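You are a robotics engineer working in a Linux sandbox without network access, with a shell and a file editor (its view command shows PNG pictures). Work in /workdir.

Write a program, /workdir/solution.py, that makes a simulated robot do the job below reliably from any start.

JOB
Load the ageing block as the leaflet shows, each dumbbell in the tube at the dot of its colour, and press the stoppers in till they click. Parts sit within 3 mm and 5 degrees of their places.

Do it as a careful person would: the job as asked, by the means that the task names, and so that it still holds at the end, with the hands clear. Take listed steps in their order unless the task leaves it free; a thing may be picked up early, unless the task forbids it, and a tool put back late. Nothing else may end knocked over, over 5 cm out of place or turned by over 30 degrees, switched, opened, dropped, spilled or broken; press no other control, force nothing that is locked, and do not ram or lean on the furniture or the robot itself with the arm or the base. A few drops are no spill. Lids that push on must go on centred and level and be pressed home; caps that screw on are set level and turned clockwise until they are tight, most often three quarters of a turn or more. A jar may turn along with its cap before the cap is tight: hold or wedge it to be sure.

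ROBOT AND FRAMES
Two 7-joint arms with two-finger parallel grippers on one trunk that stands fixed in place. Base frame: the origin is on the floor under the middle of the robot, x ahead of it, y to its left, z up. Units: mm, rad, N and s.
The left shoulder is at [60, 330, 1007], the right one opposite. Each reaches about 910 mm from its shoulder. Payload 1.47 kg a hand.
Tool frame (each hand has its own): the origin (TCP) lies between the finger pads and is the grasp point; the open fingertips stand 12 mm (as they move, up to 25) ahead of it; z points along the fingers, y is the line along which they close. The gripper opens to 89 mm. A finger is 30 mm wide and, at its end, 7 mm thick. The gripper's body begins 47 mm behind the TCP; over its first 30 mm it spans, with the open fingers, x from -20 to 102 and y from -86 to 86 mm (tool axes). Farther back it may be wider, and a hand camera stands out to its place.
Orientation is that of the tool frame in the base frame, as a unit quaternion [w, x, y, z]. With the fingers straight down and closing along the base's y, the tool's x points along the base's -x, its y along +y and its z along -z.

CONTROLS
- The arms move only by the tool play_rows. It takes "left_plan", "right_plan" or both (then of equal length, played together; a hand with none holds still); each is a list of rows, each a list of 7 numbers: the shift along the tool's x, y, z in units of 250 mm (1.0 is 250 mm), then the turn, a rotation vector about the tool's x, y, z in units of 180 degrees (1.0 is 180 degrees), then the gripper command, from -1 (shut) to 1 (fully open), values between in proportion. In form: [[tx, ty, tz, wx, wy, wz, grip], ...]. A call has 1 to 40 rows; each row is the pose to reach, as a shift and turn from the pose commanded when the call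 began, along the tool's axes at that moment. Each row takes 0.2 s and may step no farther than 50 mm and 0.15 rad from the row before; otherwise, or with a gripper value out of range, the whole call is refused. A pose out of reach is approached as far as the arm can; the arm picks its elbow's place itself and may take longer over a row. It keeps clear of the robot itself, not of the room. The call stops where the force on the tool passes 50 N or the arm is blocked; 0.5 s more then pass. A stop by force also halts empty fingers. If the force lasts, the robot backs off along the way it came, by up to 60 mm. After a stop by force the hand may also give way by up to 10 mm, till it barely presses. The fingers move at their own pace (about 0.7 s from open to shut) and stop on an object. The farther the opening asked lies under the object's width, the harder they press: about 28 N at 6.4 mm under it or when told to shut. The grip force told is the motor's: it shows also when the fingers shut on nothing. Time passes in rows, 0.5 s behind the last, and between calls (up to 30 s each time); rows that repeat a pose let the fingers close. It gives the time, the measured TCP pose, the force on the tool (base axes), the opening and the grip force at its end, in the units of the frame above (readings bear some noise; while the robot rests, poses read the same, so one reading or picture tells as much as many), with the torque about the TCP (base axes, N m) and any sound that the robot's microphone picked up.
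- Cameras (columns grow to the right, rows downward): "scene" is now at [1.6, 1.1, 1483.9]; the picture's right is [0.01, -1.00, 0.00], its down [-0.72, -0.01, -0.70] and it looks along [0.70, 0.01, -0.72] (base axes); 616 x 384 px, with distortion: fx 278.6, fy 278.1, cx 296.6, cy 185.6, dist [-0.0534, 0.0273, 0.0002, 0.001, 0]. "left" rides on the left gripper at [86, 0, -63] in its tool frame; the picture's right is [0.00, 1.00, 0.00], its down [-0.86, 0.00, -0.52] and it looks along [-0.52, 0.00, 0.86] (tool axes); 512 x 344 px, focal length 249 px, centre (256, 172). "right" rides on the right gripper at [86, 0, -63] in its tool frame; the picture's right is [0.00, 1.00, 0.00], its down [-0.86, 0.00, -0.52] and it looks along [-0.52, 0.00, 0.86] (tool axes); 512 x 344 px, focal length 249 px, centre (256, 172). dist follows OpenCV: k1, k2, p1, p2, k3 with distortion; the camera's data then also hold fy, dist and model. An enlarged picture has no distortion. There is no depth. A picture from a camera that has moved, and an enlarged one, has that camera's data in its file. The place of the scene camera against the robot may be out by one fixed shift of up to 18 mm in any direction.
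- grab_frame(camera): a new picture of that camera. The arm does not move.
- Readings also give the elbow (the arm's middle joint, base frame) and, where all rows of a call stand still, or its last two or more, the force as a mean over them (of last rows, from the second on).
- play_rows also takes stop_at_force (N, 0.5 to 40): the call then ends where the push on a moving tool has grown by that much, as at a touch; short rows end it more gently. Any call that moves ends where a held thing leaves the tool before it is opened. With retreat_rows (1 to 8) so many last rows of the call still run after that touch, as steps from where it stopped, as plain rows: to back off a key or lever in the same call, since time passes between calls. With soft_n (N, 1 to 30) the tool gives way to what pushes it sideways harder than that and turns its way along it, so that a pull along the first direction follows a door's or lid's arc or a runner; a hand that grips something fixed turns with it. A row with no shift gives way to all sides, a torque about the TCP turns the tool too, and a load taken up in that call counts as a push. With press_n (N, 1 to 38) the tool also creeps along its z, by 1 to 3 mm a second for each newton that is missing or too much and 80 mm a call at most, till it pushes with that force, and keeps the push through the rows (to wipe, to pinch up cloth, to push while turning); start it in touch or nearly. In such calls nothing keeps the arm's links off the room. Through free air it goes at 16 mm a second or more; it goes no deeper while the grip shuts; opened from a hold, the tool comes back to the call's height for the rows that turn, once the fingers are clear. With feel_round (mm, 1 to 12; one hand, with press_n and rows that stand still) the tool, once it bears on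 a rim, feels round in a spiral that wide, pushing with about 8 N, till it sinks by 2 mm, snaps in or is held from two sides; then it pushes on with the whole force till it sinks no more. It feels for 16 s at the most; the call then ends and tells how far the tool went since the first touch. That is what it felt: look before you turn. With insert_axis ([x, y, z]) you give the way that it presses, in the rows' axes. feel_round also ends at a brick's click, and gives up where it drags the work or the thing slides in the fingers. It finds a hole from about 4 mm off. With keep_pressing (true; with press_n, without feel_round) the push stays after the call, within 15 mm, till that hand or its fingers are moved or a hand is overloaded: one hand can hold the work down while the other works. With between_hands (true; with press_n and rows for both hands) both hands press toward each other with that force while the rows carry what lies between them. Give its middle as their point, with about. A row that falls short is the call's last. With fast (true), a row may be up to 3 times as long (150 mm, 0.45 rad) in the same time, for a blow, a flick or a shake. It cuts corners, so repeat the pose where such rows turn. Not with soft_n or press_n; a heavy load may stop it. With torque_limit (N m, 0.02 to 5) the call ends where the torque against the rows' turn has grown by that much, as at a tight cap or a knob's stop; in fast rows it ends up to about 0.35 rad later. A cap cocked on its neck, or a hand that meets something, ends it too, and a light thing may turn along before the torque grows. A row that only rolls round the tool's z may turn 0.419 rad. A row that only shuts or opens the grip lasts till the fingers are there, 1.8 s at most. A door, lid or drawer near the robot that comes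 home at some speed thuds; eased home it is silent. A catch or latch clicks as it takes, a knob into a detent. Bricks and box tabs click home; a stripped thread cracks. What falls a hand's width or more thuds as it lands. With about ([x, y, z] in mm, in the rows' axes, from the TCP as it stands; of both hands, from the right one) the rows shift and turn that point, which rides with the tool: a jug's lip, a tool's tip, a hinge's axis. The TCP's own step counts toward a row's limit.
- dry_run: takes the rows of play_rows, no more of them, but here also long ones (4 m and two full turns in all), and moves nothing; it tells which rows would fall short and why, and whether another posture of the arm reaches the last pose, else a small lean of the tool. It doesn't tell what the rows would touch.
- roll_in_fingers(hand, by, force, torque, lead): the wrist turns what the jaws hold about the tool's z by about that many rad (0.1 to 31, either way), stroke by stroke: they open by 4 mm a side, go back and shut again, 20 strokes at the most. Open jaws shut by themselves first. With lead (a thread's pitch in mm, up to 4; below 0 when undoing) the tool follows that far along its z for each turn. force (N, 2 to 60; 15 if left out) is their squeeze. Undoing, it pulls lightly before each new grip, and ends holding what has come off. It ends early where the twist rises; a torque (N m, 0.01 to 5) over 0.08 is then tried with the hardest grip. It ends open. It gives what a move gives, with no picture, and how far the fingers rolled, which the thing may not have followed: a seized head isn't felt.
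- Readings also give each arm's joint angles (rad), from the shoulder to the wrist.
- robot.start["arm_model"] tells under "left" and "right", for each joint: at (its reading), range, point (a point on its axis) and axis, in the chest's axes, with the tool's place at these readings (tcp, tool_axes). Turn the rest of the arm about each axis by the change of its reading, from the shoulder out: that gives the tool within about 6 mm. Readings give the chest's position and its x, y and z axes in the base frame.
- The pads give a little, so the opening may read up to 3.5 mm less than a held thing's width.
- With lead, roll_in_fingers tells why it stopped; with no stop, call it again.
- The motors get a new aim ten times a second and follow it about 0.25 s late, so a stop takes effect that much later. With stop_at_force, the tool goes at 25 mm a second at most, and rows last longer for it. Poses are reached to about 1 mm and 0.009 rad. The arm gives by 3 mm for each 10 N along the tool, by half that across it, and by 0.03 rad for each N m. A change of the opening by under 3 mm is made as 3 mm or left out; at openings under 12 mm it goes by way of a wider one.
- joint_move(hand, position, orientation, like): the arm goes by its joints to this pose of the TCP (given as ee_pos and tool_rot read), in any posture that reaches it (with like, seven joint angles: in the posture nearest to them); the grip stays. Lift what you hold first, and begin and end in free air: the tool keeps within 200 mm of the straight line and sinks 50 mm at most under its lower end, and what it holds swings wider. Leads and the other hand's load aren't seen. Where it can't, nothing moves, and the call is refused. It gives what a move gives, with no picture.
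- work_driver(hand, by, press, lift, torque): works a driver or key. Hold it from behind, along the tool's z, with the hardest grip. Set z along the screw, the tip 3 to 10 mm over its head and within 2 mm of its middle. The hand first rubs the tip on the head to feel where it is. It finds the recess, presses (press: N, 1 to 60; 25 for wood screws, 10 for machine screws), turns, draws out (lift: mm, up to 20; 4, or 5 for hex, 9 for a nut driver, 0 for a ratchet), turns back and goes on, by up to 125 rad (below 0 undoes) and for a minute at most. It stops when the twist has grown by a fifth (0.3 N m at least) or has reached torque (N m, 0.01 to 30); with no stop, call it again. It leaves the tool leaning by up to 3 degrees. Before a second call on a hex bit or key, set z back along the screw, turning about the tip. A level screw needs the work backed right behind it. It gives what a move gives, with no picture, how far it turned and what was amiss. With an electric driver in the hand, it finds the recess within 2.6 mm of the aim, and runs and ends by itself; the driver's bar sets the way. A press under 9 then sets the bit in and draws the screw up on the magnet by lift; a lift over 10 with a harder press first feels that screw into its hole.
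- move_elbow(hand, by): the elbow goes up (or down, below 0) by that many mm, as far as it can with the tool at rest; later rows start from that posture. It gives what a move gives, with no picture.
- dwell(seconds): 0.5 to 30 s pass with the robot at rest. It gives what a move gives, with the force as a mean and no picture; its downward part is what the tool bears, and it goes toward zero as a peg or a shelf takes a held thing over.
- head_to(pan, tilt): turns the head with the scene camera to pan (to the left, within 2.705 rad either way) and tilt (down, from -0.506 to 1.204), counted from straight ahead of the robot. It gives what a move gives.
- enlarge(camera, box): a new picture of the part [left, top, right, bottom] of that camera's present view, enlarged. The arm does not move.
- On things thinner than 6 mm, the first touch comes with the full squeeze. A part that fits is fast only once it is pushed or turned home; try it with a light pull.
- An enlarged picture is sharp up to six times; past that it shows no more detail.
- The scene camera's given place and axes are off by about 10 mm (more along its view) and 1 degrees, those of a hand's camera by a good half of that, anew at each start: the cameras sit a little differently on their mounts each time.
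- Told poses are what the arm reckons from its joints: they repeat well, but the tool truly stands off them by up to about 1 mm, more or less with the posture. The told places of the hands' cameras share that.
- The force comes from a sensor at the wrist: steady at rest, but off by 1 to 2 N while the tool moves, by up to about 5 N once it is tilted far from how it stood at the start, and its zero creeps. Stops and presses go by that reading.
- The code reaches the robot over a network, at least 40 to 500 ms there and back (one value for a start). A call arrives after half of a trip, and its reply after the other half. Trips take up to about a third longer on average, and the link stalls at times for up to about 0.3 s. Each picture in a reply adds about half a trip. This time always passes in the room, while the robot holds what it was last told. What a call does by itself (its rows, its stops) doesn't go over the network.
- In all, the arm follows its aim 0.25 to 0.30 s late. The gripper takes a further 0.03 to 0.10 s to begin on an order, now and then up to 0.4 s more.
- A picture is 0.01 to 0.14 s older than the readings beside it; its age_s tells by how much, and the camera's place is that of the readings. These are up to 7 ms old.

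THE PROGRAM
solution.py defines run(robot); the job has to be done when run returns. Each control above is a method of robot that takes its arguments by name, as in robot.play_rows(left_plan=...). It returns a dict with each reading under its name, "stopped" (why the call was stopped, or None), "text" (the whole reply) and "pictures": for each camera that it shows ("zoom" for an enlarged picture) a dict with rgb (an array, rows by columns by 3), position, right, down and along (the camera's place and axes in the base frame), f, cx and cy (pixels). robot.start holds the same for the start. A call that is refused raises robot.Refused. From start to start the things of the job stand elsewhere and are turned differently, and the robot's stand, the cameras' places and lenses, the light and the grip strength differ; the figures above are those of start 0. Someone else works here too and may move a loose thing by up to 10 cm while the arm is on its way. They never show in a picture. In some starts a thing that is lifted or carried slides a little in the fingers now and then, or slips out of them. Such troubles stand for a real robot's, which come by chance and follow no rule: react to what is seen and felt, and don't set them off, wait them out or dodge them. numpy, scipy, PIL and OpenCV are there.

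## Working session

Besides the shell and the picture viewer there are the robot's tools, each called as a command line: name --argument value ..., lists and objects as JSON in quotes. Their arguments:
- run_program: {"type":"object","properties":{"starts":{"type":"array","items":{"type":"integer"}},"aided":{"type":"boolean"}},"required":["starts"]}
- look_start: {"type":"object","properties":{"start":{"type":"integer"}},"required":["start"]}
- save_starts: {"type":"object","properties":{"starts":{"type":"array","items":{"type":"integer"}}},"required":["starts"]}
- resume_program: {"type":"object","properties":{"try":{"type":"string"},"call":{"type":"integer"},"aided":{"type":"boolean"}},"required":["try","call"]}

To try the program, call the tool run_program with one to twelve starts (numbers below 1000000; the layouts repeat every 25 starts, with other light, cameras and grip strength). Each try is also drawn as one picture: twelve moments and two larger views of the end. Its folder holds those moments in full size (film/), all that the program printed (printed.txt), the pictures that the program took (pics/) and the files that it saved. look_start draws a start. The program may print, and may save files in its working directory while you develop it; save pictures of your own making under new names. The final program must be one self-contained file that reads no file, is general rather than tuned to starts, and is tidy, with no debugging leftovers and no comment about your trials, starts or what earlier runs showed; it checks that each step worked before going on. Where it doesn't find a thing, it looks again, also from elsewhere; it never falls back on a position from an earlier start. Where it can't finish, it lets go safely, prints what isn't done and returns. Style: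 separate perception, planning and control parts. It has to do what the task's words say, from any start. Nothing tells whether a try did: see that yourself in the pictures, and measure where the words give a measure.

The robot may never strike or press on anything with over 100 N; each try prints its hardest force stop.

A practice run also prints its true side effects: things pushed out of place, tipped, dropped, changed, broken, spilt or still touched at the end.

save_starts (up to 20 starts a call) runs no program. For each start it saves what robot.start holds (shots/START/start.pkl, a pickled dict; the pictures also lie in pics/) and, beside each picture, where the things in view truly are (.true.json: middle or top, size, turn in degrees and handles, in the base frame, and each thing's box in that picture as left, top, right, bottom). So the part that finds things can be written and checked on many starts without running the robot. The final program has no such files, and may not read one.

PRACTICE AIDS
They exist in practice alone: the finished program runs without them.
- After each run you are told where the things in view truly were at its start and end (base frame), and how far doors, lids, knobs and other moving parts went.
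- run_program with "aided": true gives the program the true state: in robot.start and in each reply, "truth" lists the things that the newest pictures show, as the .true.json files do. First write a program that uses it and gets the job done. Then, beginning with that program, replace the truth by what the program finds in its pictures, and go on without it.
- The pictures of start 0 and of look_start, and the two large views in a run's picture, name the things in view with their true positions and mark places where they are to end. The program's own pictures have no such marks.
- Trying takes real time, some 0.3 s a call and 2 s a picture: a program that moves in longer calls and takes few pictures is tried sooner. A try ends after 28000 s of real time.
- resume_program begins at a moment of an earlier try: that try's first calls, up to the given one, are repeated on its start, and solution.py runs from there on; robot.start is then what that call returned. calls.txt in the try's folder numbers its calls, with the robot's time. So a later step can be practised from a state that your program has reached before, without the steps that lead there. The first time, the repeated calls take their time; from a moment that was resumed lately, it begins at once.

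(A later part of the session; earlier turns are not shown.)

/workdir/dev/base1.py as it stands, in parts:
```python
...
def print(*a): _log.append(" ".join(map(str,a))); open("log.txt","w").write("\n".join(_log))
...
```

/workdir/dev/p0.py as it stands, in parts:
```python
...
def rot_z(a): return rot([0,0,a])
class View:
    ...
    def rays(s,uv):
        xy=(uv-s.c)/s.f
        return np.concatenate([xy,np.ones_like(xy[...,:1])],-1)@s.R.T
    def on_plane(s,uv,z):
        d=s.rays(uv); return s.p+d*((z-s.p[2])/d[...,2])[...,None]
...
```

```bash
cd /workdir; cat dev/p0.py; cat dev/snaps.py
```

```text
import numpy as np, cv2
from scipy import ndimage
from scipy.optimize import least_squares
from scipy.spatial.transform import Rotation
UP=np.array([0.,0.,1.])
def rot(v): return Rotation.from_rotvec(v).as_matrix()
def rot_z(a): return rot([0,0,a])
class View:
    def __init__(s,pic,corr=np.zeros(6)):
        s.rgb=np.asarray(pic['rgb'],np.float32)
        s.told_p=np.array(pic['position'],float)
        u,_,vt=np.linalg.svd(np.column_stack([pic['right'],pic['down'],pic['along']]))
        s.told_R=u@vt
        s.f=float(pic['f']);s.c=np.array([pic['cx'],pic['cy']],float)-PIX
        s.correct(corr)
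    def correct(s,corr):
        s.p=s.told_p+s.told_R@corr[:3]; s.R=s.told_R@rot(corr[3:])
    def project(s,X):
        c=(X-s.p)@s.R
        return c[...,:2]/np.maximum(c[...,2:],1.)*s.f+s.c
    def rays(s,uv):
        xy=(uv-s.c)/s.f
        return np.concatenate([xy,np.ones_like(xy[...,:1])],-1)@s.R.T
    def on_plane(s,uv,z):
        d=s.rays(uv); return s.p+d*((z-s.p[2])/d[...,2])[...,None]
    def inside(s,uv,m=1):
        h,w=s.rgb.shape[:2]
        return (uv[...,0]>m)&(uv[...,0]<w-1-m)&(uv[...,1]>m)&(uv[...,1]<h-1-m)
    def sample(s,uv,img=None):
        img=s.rgb if img is None else img
        return cv2.remap(img,uv[...,0].astype('f4'),uv[...,1].astype('f4'),cv2.INTER_LINEAR,borderMode=cv2.BORDER_REPLICATE)
    def ortho(s,z,xs,ys):
        X=np.stack(np.broadcast_arrays(xs[:,None],ys[None,:],z),-1)
        uv=s.project(X); return s.sample(uv),s.inside(uv)
PIX=0.5
def circle(c,r,n=32):
    a=np.arange(n)*2*np.pi/n; N=np.column_stack([np.cos(a),np.sin(a),0*a])
    return np.asarray(c)+r*N,N
def find_edges(view,X,N,reach,weights=None):
    uv=view.project(X); 
    T=np.cross(UP,N); t=view.project(X+T*.5)-uv; t/=np.linalg.norm(t,axis=1,keepdims=True)+1e-9
    n=np.column_stack([t[:,1],-t[:,0]]); d=view.project(X+N*.5)-uv; n*=np.sign((n*d).sum(1))[:,None]
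    k=np.arange(-reach-3,reach+3.01,.5)
    prof=np.mean([view.sample(uv[:,None]+n[:,None]*k[None,:,None]+t[:,None]*j) for j in (-1,0,1)],0)
    g=ndimage.gaussian_filter1d(prof,2.,axis=1,order=1,mode='nearest')*2
    g=np.linalg.norm(g,axis=2) if weights is None else g@np.asarray(weights)
    w=np.exp(-.5*(k/reach)**2)*(abs(k)<=reach)
    peak=(g>=np.roll(g,1,1))&(g>np.roll(g,-1,1))
    i=np.clip(np.argmax(g*w*peak,1),1,len(k)-2); r=np.arange(len(X))
    a,b,c=g[r,i-1],g[r,i],g[r,i+1]
    off=k[i]+.25*(a-c)/np.minimum(a-2*b+c,-1e-6)
    ok=peak[r,i]&(abs(k[i])<=reach)&view.inside(uv,reach+2)
    return uv+n*off[:,None],n,np.where(ok,b,0.)
HOLES=np.array([[-100,8,0],[-50,8,0],[0,8,0],[50,8,0.]])
DOTS=HOLES+[0,-34,0]
def disc(r,step,r0=-1):
    n=int(np.ceil(r/step)); a=np.hypot(*np.mgrid[-n:n+1,-n:n+1])*step
    k=((a<=r)&(a>r0)).astype('f4'); return k/k.sum()
def find_block(view):
    st=2.5; xs=np.arange(380,950,st); ys=np.arange(-600,700,st)
    im,ok=view.ortho(880.,xs,ys); g=im.mean(2)
    a=cv2.filter2D(g,-1,disc(12,st)); b=cv2.filter2D(g,-1,disc(23,st,18))
    sd=np.sqrt(np.maximum(cv2.filter2D(g*g,-1,disc(23,st,18))-b*b,0))
    h=np.clip((b-a-sd)/(b+a+10),0,1)*ok
    pk=np.argwhere((h==ndimage.maximum_filter(h,9))&(h>.15))
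    best=(0,None)
    for i in pk:
        for yaw in np.radians(np.arange(0,360,2)):
            R=rot_z(yaw); c=np.array([xs[i[0]],ys[i[1]],880.])-R@HOLES[2]
            P=c+HOLES@R.T; ij=np.round((P[:,:2]-[xs[0],ys[0]])/st).astype(int)
            if (ij<0).any() or (ij>=h.shape).any(): continue
            s=h[ij[:,0],ij[:,1]].sum()
            if s<1: continue
            Q=c+np.array([[85,8,0],[110,-20,0],[85,-20,0],[110,28,0],[-75,-26,0],[-25,-26,0],[25,-26,0]])@R.T
            v=view.sample(view.project(Q)[None])[0].mean(1)
            s+=min(v.min()/b[i[0],i[1]],1)*2
            if s>best[0]: best=(s,np.array([c[0],c[1],yaw]))
    return best
def block_model():
    X=[];N=[];K=[]
    for k,c in enumerate(DOTS):
        x,n=circle(c,9,24);X.append(x);N.append(n);K+=[k]*24
    for n,h,l in (((1,0),125,40),((-1,0),125,40),((0,1),40,125),((0,-1),40,125)):
        t=np.arange(-l+5,l-4,5.); n3=np.array([*n,0.]); X.append(n3*h+np.cross(UP,n3)*t[:,None]);N.append(np.tile(n3,(len(t),1)));K+=[4]*len(t)
    return np.vstack(X),np.vstack(N),np.array(K)
BX,BN,BK=block_model()
def place(pose,X,z=880.): return X@rot_z(pose[2]).T+[pose[0],pose[1],z]
def block_edges(view,pose,reach):
    X=place(pose,BX);N=BN@rot_z(pose[2]).T
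    uv,n,s=find_edges(view,X,N,reach)
    o=BK==4
    uv[o],n[o],s[o]=find_edges(view,X[o],N[o],reach,[-.58]*3)
    ok=s>3
    return uv[ok],n[ok],ok
def fit_block(view,pose):
    q=np.array([*pose,0,0,880])
    for reach in (7,4,2.5):
        uv,n,ok=block_edges(view,q,reach)
        def res(q): return np.r_[((view.project(place(q,BX[ok]+BN[ok]*np.where(BK[ok]==4,q[3],q[4])[:,None],q[5]))-uv)*n).sum(1),q[3],q[4]]
        s=least_squares(res,q,loss='cauchy',f_scale=reach/6,x_scale=[1,1,.01,1,1,1]);q=s.x
    return q,np.mean(abs(s.fun)<.6)*ok.mean()
def calibrate(views,poses,sig=(.25,.0007),zs=0.3):
    for v in views: v.correct(np.zeros(6))
    obs=[]
    for v,p in zip(views,poses):
        q,good=fit_block(v,p)
        v2=View.__new__(View);v2.__dict__=dict(v.__dict__);v2.p=v.p+[0,0,880-q[5]]
        obs.append(block_edges(v2,q,3))
    n=len(views)
    def res(x):
        out=[x[:3]/5*.3,x[3:6]/.01*.3,[(x[9]-880)/zs*.3]]
        for k,(v,(uv,nn,ok)) in enumerate(zip(views,obs)):
            e=x[12+6*k:18+6*k]
            v.correct(x[:6]+e)
            out.append(((v.project(place(x[6:9],BX[ok]+BN[ok]*np.where(BK[ok]==4,x[10],x[11])[:,None],x[9]))-uv)*nn).sum(1))
            out.append(np.r_[e[:3]/sig[0],e[3:]/sig[1]]*.3)
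        return np.concatenate(out)
    x=np.r_[np.zeros(6),poses[0],880,0,0,np.zeros(6*n)]
    sc=np.r_[1,1,1,.005,.005,.005,1,1,.01,1,1,1,np.tile([1,1,1,.005,.005,.005],n)]
    s=least_squares(res,x,loss='soft_l1',f_scale=1,x_scale=sc)
    s=least_squares(res,s.x,loss='cauchy',f_scale=.5,x_scale=sc)
    return s.x,s.fun
import pickle,sys,cv2,numpy as np
o=pickle.load(open(sys.argv[1]+'/data.pkl','rb'))
cols=int(sys.argv[2]);sc=float(sys.argv[3])
sel=eval(sys.argv[4]) if len(sys.argv)>4 else range(len(o))
ims=[]
for k in sel:
    x=o[k];im=np.ascontiguousarray(x['pic']['rgb'][...,::-1]);im=cv2.resize(im,(int(512*sc),int(344*sc)),interpolation=cv2.INTER_AREA if sc<1 else cv2.INTER_CUBIC)
    cv2.putText(im,f"{k} {x['tag']}",(4,16),0,.55,(0,255,255),1);ims.append(im)
while len(ims)%cols: ims.append(ims[0]*0)
cv2.imwrite('pics/s.png',np.vstack([np.hstack(ims[i:i+cols]) for i in range(0,len(ims),cols)]))
```

```bash
cd /workdir; python3 dev/snaps.py runs/011_start11 3 1.0; ls runs/011_start11 runs/011_start11/pics shots/0 shots/0/pics; cat shots/0/pics/*scene*.true.json | head -c 2500
```

```text
runs/011_start11:
calls.txt
data.pkl
film
film.png
log.txt
pics
printed.txt
solution.py

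runs/011_start11/pics:
000_left.json
000_left.png
000_right.json
000_right.png
000_scene.json
000_scene.png
005_left.json
005_left.png
008_left.json
008_left.png
010_zoom.json
010_zoom.png
013_zoom.json
013_zoom.png
015_zoom.json
015_zoom.png
018_left.json
018_left.png
020_zoom.json
020_zoom.png
024_zoom.json
024_zoom.png
027_zoom.json
027_zoom.png
029_zoom.json
029_zoom.png
032_zoom.json
032_zoom.png

shots/0:
pics
start.pkl

shots/0/pics:
000_left.json
000_left.png
000_left.true.json
000_right.json
000_right.png
000_right.true.json
000_scene.json
000_scene.png
000_scene.true.json
{"time_s": 0.0, "things": [{"name": "ageing block", "centre": [656.0, 165.0, 855.0], "size": [250.0, 80.0, 50.0], "yaw": -18.0, "tilt": 0, "foot_top_z": [830.0, 880.0], "box": [226, 143, 282, 209]}, {"name": "ageing tube", "centre": [717.0, 454.0, 888.0], "size": [30.0, 30.0, 100.0], "yaw": -95.0, "tilt": 0, "foot_top_z": [838.0, 938.0], "box": [163, 139, 180, 163]}, {"name": "small dumbbell", "centre": [629.0, 354.0, 875.0], "size": [12.0, 3.0, 75.0], "yaw": -95.0, "tilt": 0, "foot_top_z": [838.0, 913.0], "box": [191, 165, 199, 181]}, {"name": "vent pipe", "centre": [657.0, -41.0, 873.0], "size": [15.0, 15.0, 65.0], "yaw": -78.0, "tilt": 0, "foot_top_z": [841.0, 906.0], "box": [318, 162, 323, 173]}, {"name": "ageing tube", "centre": [713.0, 401.0, 888.0], "size": [30.0, 30.0, 100.0], "yaw": -95.0, "tilt": 0, "foot_top_z": [838.0, 938.0], "box": [178, 140, 195, 165]}, {"name": "small dumbbell", "centre": [639.0, 461.0, 875.0], "size": [12.0, 3.0, 75.0], "yaw": -95.0, "tilt": 0, "foot_top_z": [838.0, 913.0], "box": [158, 164, 169, 178]}, {"name": "vent pipe", "centre": [667.0, -84.0, 873.0], "size": [15.0, 15.0, 65.0], "yaw": -78.0, "tilt": 0, "foot_top_z": [841.0, 906.0], "box": [332, 160, 337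, 170]}, {"name": "ageing tube", "centre": [708.0, 347.0, 888.0], "size": [30.0, 30.0, 100.0], "yaw": -95.0, "tilt": 0, "foot_top_z": [838.0, 938.0], "box": [195, 141, 210, 165]}, {"name": "small dumbbell", "centre": [625.0, 300.0, 875.0], "size": [12.0, 3.0, 75.0], "yaw": -95.0, "tilt": 0, "foot_top_z": [838.0, 913.0], "box": [208, 167, 216, 181]}, {"name": "vent pipe", "centre": [676.0, -127.0, 873.0], "size": [15.0, 15.0, 65.0], "yaw": -78.0, "tilt": 0, "foot_top_z": [841.0, 906.0], "box": [344, 158, 349, 169]}, {"name": "ageing tube", "centre": [703.0, 293.0, 888.0], "size": [30.0, 30.0, 100.0], "yaw": -95.0, "tilt": 0, "foot_top_z": [838.0, 938.0], "box": [211, 142, 225, 166]}, {"name": "small dumbbell", "centre": [634.0, 407.0, 875.0], "size": [12.0, 3.0, 75.0], "yaw": -95.0, "tilt": 0, "foot_top_z": [838.0, 913.0], "box": [174, 165, 183, 180]}, {"name": "vent pipe", "centre": [685.0, -170.0, 873.0], "size": [15.0, 15.0, 65.0], "yaw": -78.0, "tilt": 0, "foot_top_z": [841.0, 906.0], "box": [357, 157, 362, 167]}, {"name": "dial thermometer", "centre": [695.0, -214.0, 875.0], "size": [36.0, 36.0, 73.0], "yaw": -78.0, "tilt": 2, "foot_top_z": [837.0, 912.0], "box": [369, 151, 381, 164]}, {"name": "stopper", "centre": [585.0, -66.0, 851.0], "size": [34.0, 34.0, 26.0]
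```

View /workdir/pics/s.png

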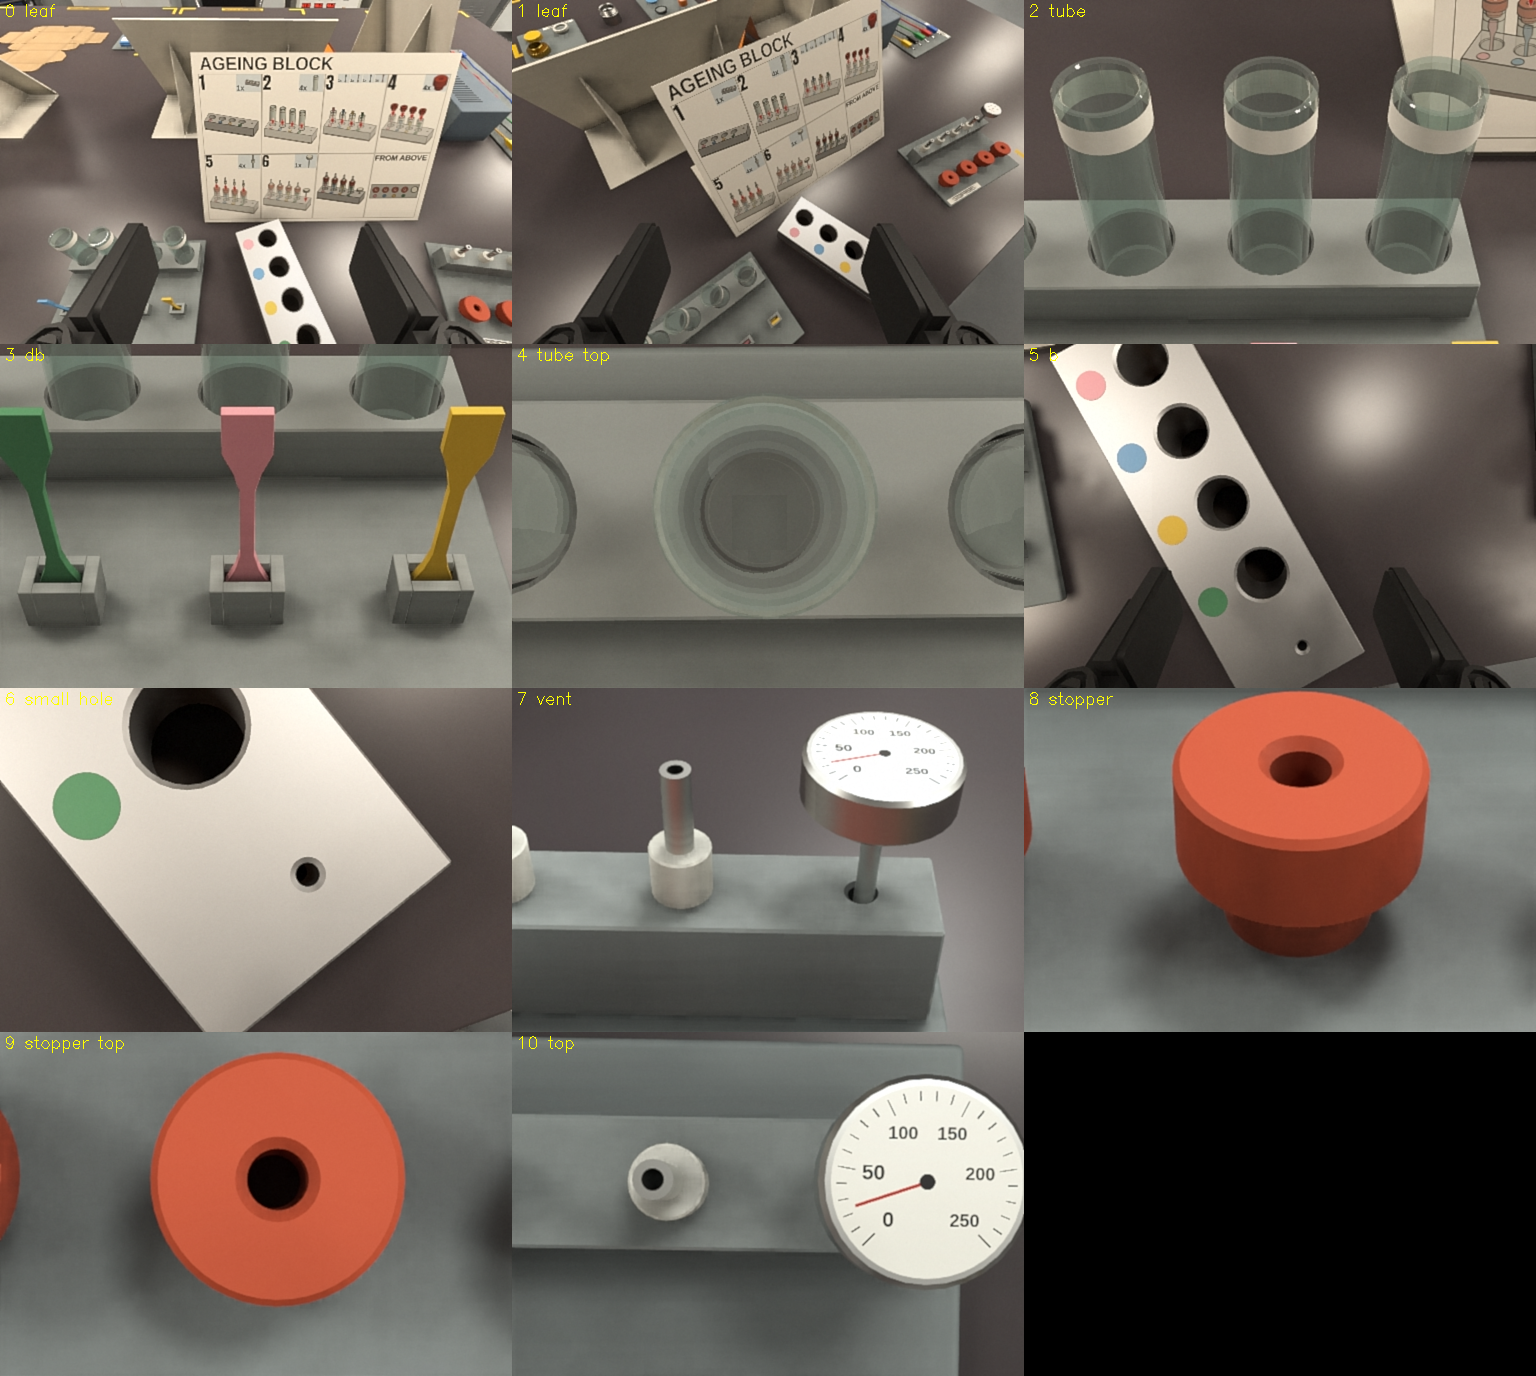

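```bash
cd /workdir; cat > /tmp/a.py <<'E'
import sys; sys.path.insert(0,'dev')
from p0 import *
import pickle
o=pickle.load(open('runs/011_start11/data.pkl','rb'))
V=[View(x['pic']) for x in o]
np.set_printoptions(precision=1,suppress=True)
def tri(obs):
    A=np.zeros((3,3));b=np.zeros(3)
    for k,uv in obs:
        d=V[k].rays(np.array(uv,float));d/=np.linalg.norm(d);M=np.eye(3)-np.outer(d,d);A+=M;b+=M@V[k].p
    return np.linalg.solve(A,b)
print('TL',tri([(0,(190,53)),(1,(650-512,86))]))
print('BL',tri([(0,(204,221)),(1,(738-512,236))]))
print('BR',tri([(0,(418,219)),(1,(884-512,135))]))
print('TR on', V[0].on_plane(np.array([464.,53]),1075))
print([ (t['name'],t['centre'],t['size'],t['yaw']) for t in o[0]['truth']])
for t in o[5]['truth']:
    if 'block' in t['name']: B=t
print(B)
c=np.array(B['centre']);R=rot_z(np.radians(B['yaw']))
for k,uv in ((6,(308,186)),(6,(86,118)),(6,(451,173)),(5,(278,302)),(5,(188,258)),(5,(340,308)),(5,(238,229))):
    print(k,uv,(V[k].on_plane(np.array(uv,float),880)-c)@R)
E
python3 /tmp/a.py; ls runs/003_start0/pics runs/004_start0/pics pics
```

```text
TL [ 966.3  298.5 1095.1]
BL [810.4 296.4 851.4]
BR [ 820.8 -120.5  834.4]
TR on [1003.2 -151.3 1075. ]
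[('ageing block', [666.0, 151.0, 855.0], [250.0, 80.0, 50.0], -161.0), ('ageing tube', [739.0, 478.0, 888.0], [30.0, 30.0, 100.0], -90.0), ('small dumbbell', [661.0, 369.0, 875.0], [12.0, 3.0, 75.0], -90.0), ('vent pipe', [732.0, -134.0, 873.0], [15.0, 15.0, 65.0], -97.0), ('ageing tube', [739.0, 424.0, 888.0], [30.0, 30.0, 100.0], -90.0), ('small dumbbell', [660.0, 477.0, 875.0], [12.0, 3.0, 75.0], -90.0), ('vent pipe', [727.0, -178.0, 873.0], [15.0, 15.0, 65.0], -97.0), ('ageing tube', [740.0, 370.0, 888.0], [30.0, 30.0, 100.0], -90.0), ('small dumbbell', [661.0, 315.0, 875.0], [12.0, 3.0, 75.0], -90.0), ('vent pipe', [721.0, -222.0, 873.0], [15.0, 15.0, 65.0], -97.0), ('ageing tube', [740.0, 316.0, 888.0], [30.0, 30.0, 100.0], -90.0), ('small dumbbell', [660.0, 423.0, 875.0], [12.0, 3.0, 75.0], -90.0), ('vent pipe', [715.0, -265.0, 873.0], [15.0, 15.0, 65.0], -97.0), ('dial thermometer', [709.0, -310.0, 875.0], [36.0, 36.0, 73.0], -97.0), ('stopper', [656.0, -133.0, 851.0], [34.0, 34.0, 26.0], -97.0), ('stopper', [649.0, -187.0, 851.0], [34.0, 34.0, 26.0], -97.0)]
{'name': 'ageing block', 'centre': [666.0, 151.0, 855.0], 'size': [250.0, 80.0, 50.0], 'yaw': -161.0, 'tilt': 0, 'foot_top_z': [830.0, 880.0]}
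6 (308, 186) [101.1   8.2  25. ]
6 (86, 118) [ 50.7 -25.8  25. ]
6 (451, 173) [122.   39.4  25. ]
5 (278, 302) [99.6  7.9 25. ]
5 (188, 258) [ 49.9 -26.6  25. ]
5 (340, 308) [121.   38.9  25. ]
5 (238, 229) [49.3  8.3 25. ]
pics:
s.png
s2.png

runs/003_start0/pics:
000_left.json
000_left.png
000_right.json
000_right.png
000_scene.json
000_scene.png
001_zoom.json
001_zoom.png
002_zoom.json
002_zoom.png
003_zoom.json
003_zoom.png
004_zoom.json
004_zoom.png
005_zoom.json
005_zoom.png
006_zoom.json
006_zoom.png
007_zoom.json
007_zoom.png

runs/004_start0/pics:
000_left.json
000_left.png
000_right.json
000_right.png
000_scene.json
000_scene.png
008_zoom.json
008_zoom.png
010_zoom.json
010_zoom.png
012_zoom.json
012_zoom.png
015_zoom.json
015_zoom.png
018_zoom.json
018_zoom.png
```

```bash
cd /workdir; cat > /tmp/a.py <<'E'
import json,glob,pickle,numpy as np
L={}
for s in range(12):
    T={}
    for f in glob.glob(f'shots/{s}/pics/*.true.json'):
        for t in json.load(open(f))['things']: T[(t['name'],*t['centre'])]=t
    d=f'runs/007_start{s}' if s else 'runs/006_start0'
    o=pickle.load(open(d+'/data.pkl','rb'))
    def walk(x):
        if isinstance(x,dict):
            if 'centre' in x and 'name' in x: T[(x['name'],*x['centre'])]=x
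            else:
                for v in x.values(): walk(v)
        elif isinstance(x,(list,tuple)):
            for v in x: walk(v)
    walk(o)
    by={}
    for t in T.values(): by.setdefault(t['name'],[]).append(t)
    L[s]=by
    f=lambda n:' '.join(f"({t['centre'][0]:.0f},{t['centre'][1]:.0f})" for t in sorted(by.get(n,[]),key=lambda t:-t['centre'][1])[::3])
    b=by['ageing block'][0]
    print(s,'B',b['centre'][:2],b['yaw'],'T',f('ageing tube'),by['ageing tube'][0]['yaw'],'D',f('small dumbbell'),'S',f('stopper'),'V',f('vent pipe'),'H',f('dial thermometer'),by['vent pipe'][0]['yaw'],{k:len(v) for k,v in by.items() if len(v) not in (1,4)})
pickle.dump(L,open('dev/layouts.pkl','wb'))
print({k:[(t['centre'],t['size'],t['yaw']) for t in v] for k,v in L[0].items() if 'board' in k})
print(set(k for v in L.values() for k in v))
E
python3 /tmp/a.py
```

```text
0 B [656.0, 165.0] -18.0 T (717,454) (703,293) -95.0 D (639,461) (625,300) S (585,-66) V (657,-41) (685,-170) H (695,-214) -78.0 {'stopper': 2}
1 B [658.0, 159.0] 161.0 T (651,483) (650,321) -90.0 D (572,483) (571,321) S (612,-101) V (680,-67) (725,-191) H (740,-233) -70.0 {'stopper': 2}
2 B [600.0, 51.0] -28.0 T (659,415) (678,254) -83.0 D (581,406) (599,245) S (626,-128) V (702,-122) (698,-254) H (697,-299) -92.0 {'stopper': 2}
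3 B [661.0, 46.0] 158.0 T (697,413) (682,251) -95.0 D (618,420) (603,259) S (660,-107) (669,-269) V (736,-94) (743,-226) H (745,-271) -87.0 {'parts board': 2}
4 B [664.0, -54.0] -58.0 T (744,328) (692,175) -108.0 D (669,353) (618,199) S (574,-283) V (645,-255) (679,-383) H (690,-426) -75.0 {'stopper': 2}
5 B [677.0, 44.0] -85.0 T (647,435) (661,274) -85.0 D (568,428) (583,267) S (613,-187) (682,-334) V (679,-146) (734,-266) H (753,-307) -65.0 {'spacer disc': 2, 'parts board': 2}
6 B [650.0, 25.0] -160.0 T (679,422) (690,260) -86.0 D (600,416) (611,255) S (643,-136) V (717,-154) (672,-278) H (657,-320) -110.0 {'stopper': 2}
7 B [627.0, 96.0] -105.0 T (721,502) (753,343) -78.0 D (643,486) (676,327) S (590,-123) (572,-284) V (667,-123) (652,-254) H (647,-298) -97.0 {'parts board': 2}
8 B [668.0, 140.0] 126.0 T (665,537) (700,379) -78.0 D (588,520) (623,362) S (653,-44) V (727,-63) (679,-187) H (663,-229) -111.0 {'stopper': 2}
9 B [644.0, 140.0] -90.0 T (652,520) (704,367) -71.0 D (577,494) (630,341) S (619,-42) V (695,-49) (668,-178) H (659,-222) -102.0 {'stopper': 3}
10 B [653.0, -4.0] -81.0 T (644,378) (656,216) -86.0 D (565,372) (577,211) S (668,-190) V (745,-196) (719,-326) H (710,-370) -101.0 {'stopper': 2}
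11 B [666.0, 151.0] -161.0 T (739,478) (740,316) -90.0 D (660,477) (661,315) S (656,-133) V (732,-134) (715,-265) H (709,-310) -97.0 {'stopper': 2}
{}
{'leaflet', 'third island drawer', 'ageing tube', 'guide bar', 'ageing block', 'stopper', 'parts board', 'vent pipe', 'small dumbbell', 'spacer disc', 'dial thermometer'}
```

```bash
cd /workdir; cat > /tmp/a.py <<'E'
import pickle,numpy as np
L=pickle.load(open('dev/layouts.pkl','rb'))
for s,by in L.items():
    b=by['ageing block'][0];y=np.radians(b['yaw'])
    print(s,'far x %.0f'%(b['centre'][0]+125*abs(np.cos(y))+40*abs(np.sin(y))),b['centre'][1],[(n,t['centre'],t['size'],t['yaw'],t['tilt']) for n in ('leaflet','parts board') for t in by.get(n,[])])
E
python3 /tmp/a.py; ls shots/*/pics/000_scene.png; python3 - <<'E'
import cv2,numpy as np
ims=[cv2.resize(cv2.imread(f'/workdir/shots/{s}/pics/000_scene.png'),(512,320),interpolation=cv2.INTER_AREA) for s in range(12)]
cv2.imwrite('/workdir/pics/s.png',np.vstack([np.hstack(ims[i:i+3]) for i in range(0,12,3)]))
E
```

```text
0 far x 787 165.0 []
1 far x 789 159.0 []
2 far x 729 51.0 []
3 far x 792 46.0 [('leaflet', [911.0, 39.0, 963.0], [420.0, 193.0, 265.0], -90.0, 0), ('parts board', [696.0, -186.0, 850.0], [220.0, 160.0, 40.0], -87.0, 0), ('parts board', [645.0, 336.0, 845.0], [220.0, 160.0, 30.0], -95.0, 0)]
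4 far x 764 -54.0 []
5 far x 728 44.0 [('leaflet', [919.0, 88.0, 963.0], [420.0, 193.0, 265.0], -93.0, 0), ('parts board', [610.0, 351.0, 845.0], [220.0, 160.0, 30.0], -85.0, 0), ('parts board', [677.0, -247.0, 850.0], [220.0, 160.0, 40.0], -65.0, 0)]
6 far x 781 25.0 []
7 far x 698 96.0 [('leaflet', [847.0, 44.0, 963.0], [420.0, 193.0, 265.0], -95.0, 0), ('parts board', [694.0, 413.0, 845.0], [220.0, 160.0, 30.0], -78.0, 0), ('parts board', [613.0, -207.0, 850.0], [220.0, 160.0, 40.0], -97.0, 0)]
8 far x 774 140.0 []
9 far x 684 140.0 []
10 far x 712 -4.0 []
11 far x 797 151.0 []
shots/0/pics/000_scene.png
shots/1/pics/000_scene.png
shots/10/pics/000_scene.png
shots/11/pics/000_scene.png
shots/2/pics/000_scene.png
shots/3/pics/000_scene.png
shots/4/pics/000_scene.png
shots/5/pics/000_scene.png
shots/6/pics/000_scene.png
shots/7/pics/000_scene.png
shots/8/pics/000_scene.png
shots/9/pics/000_scene.png
```

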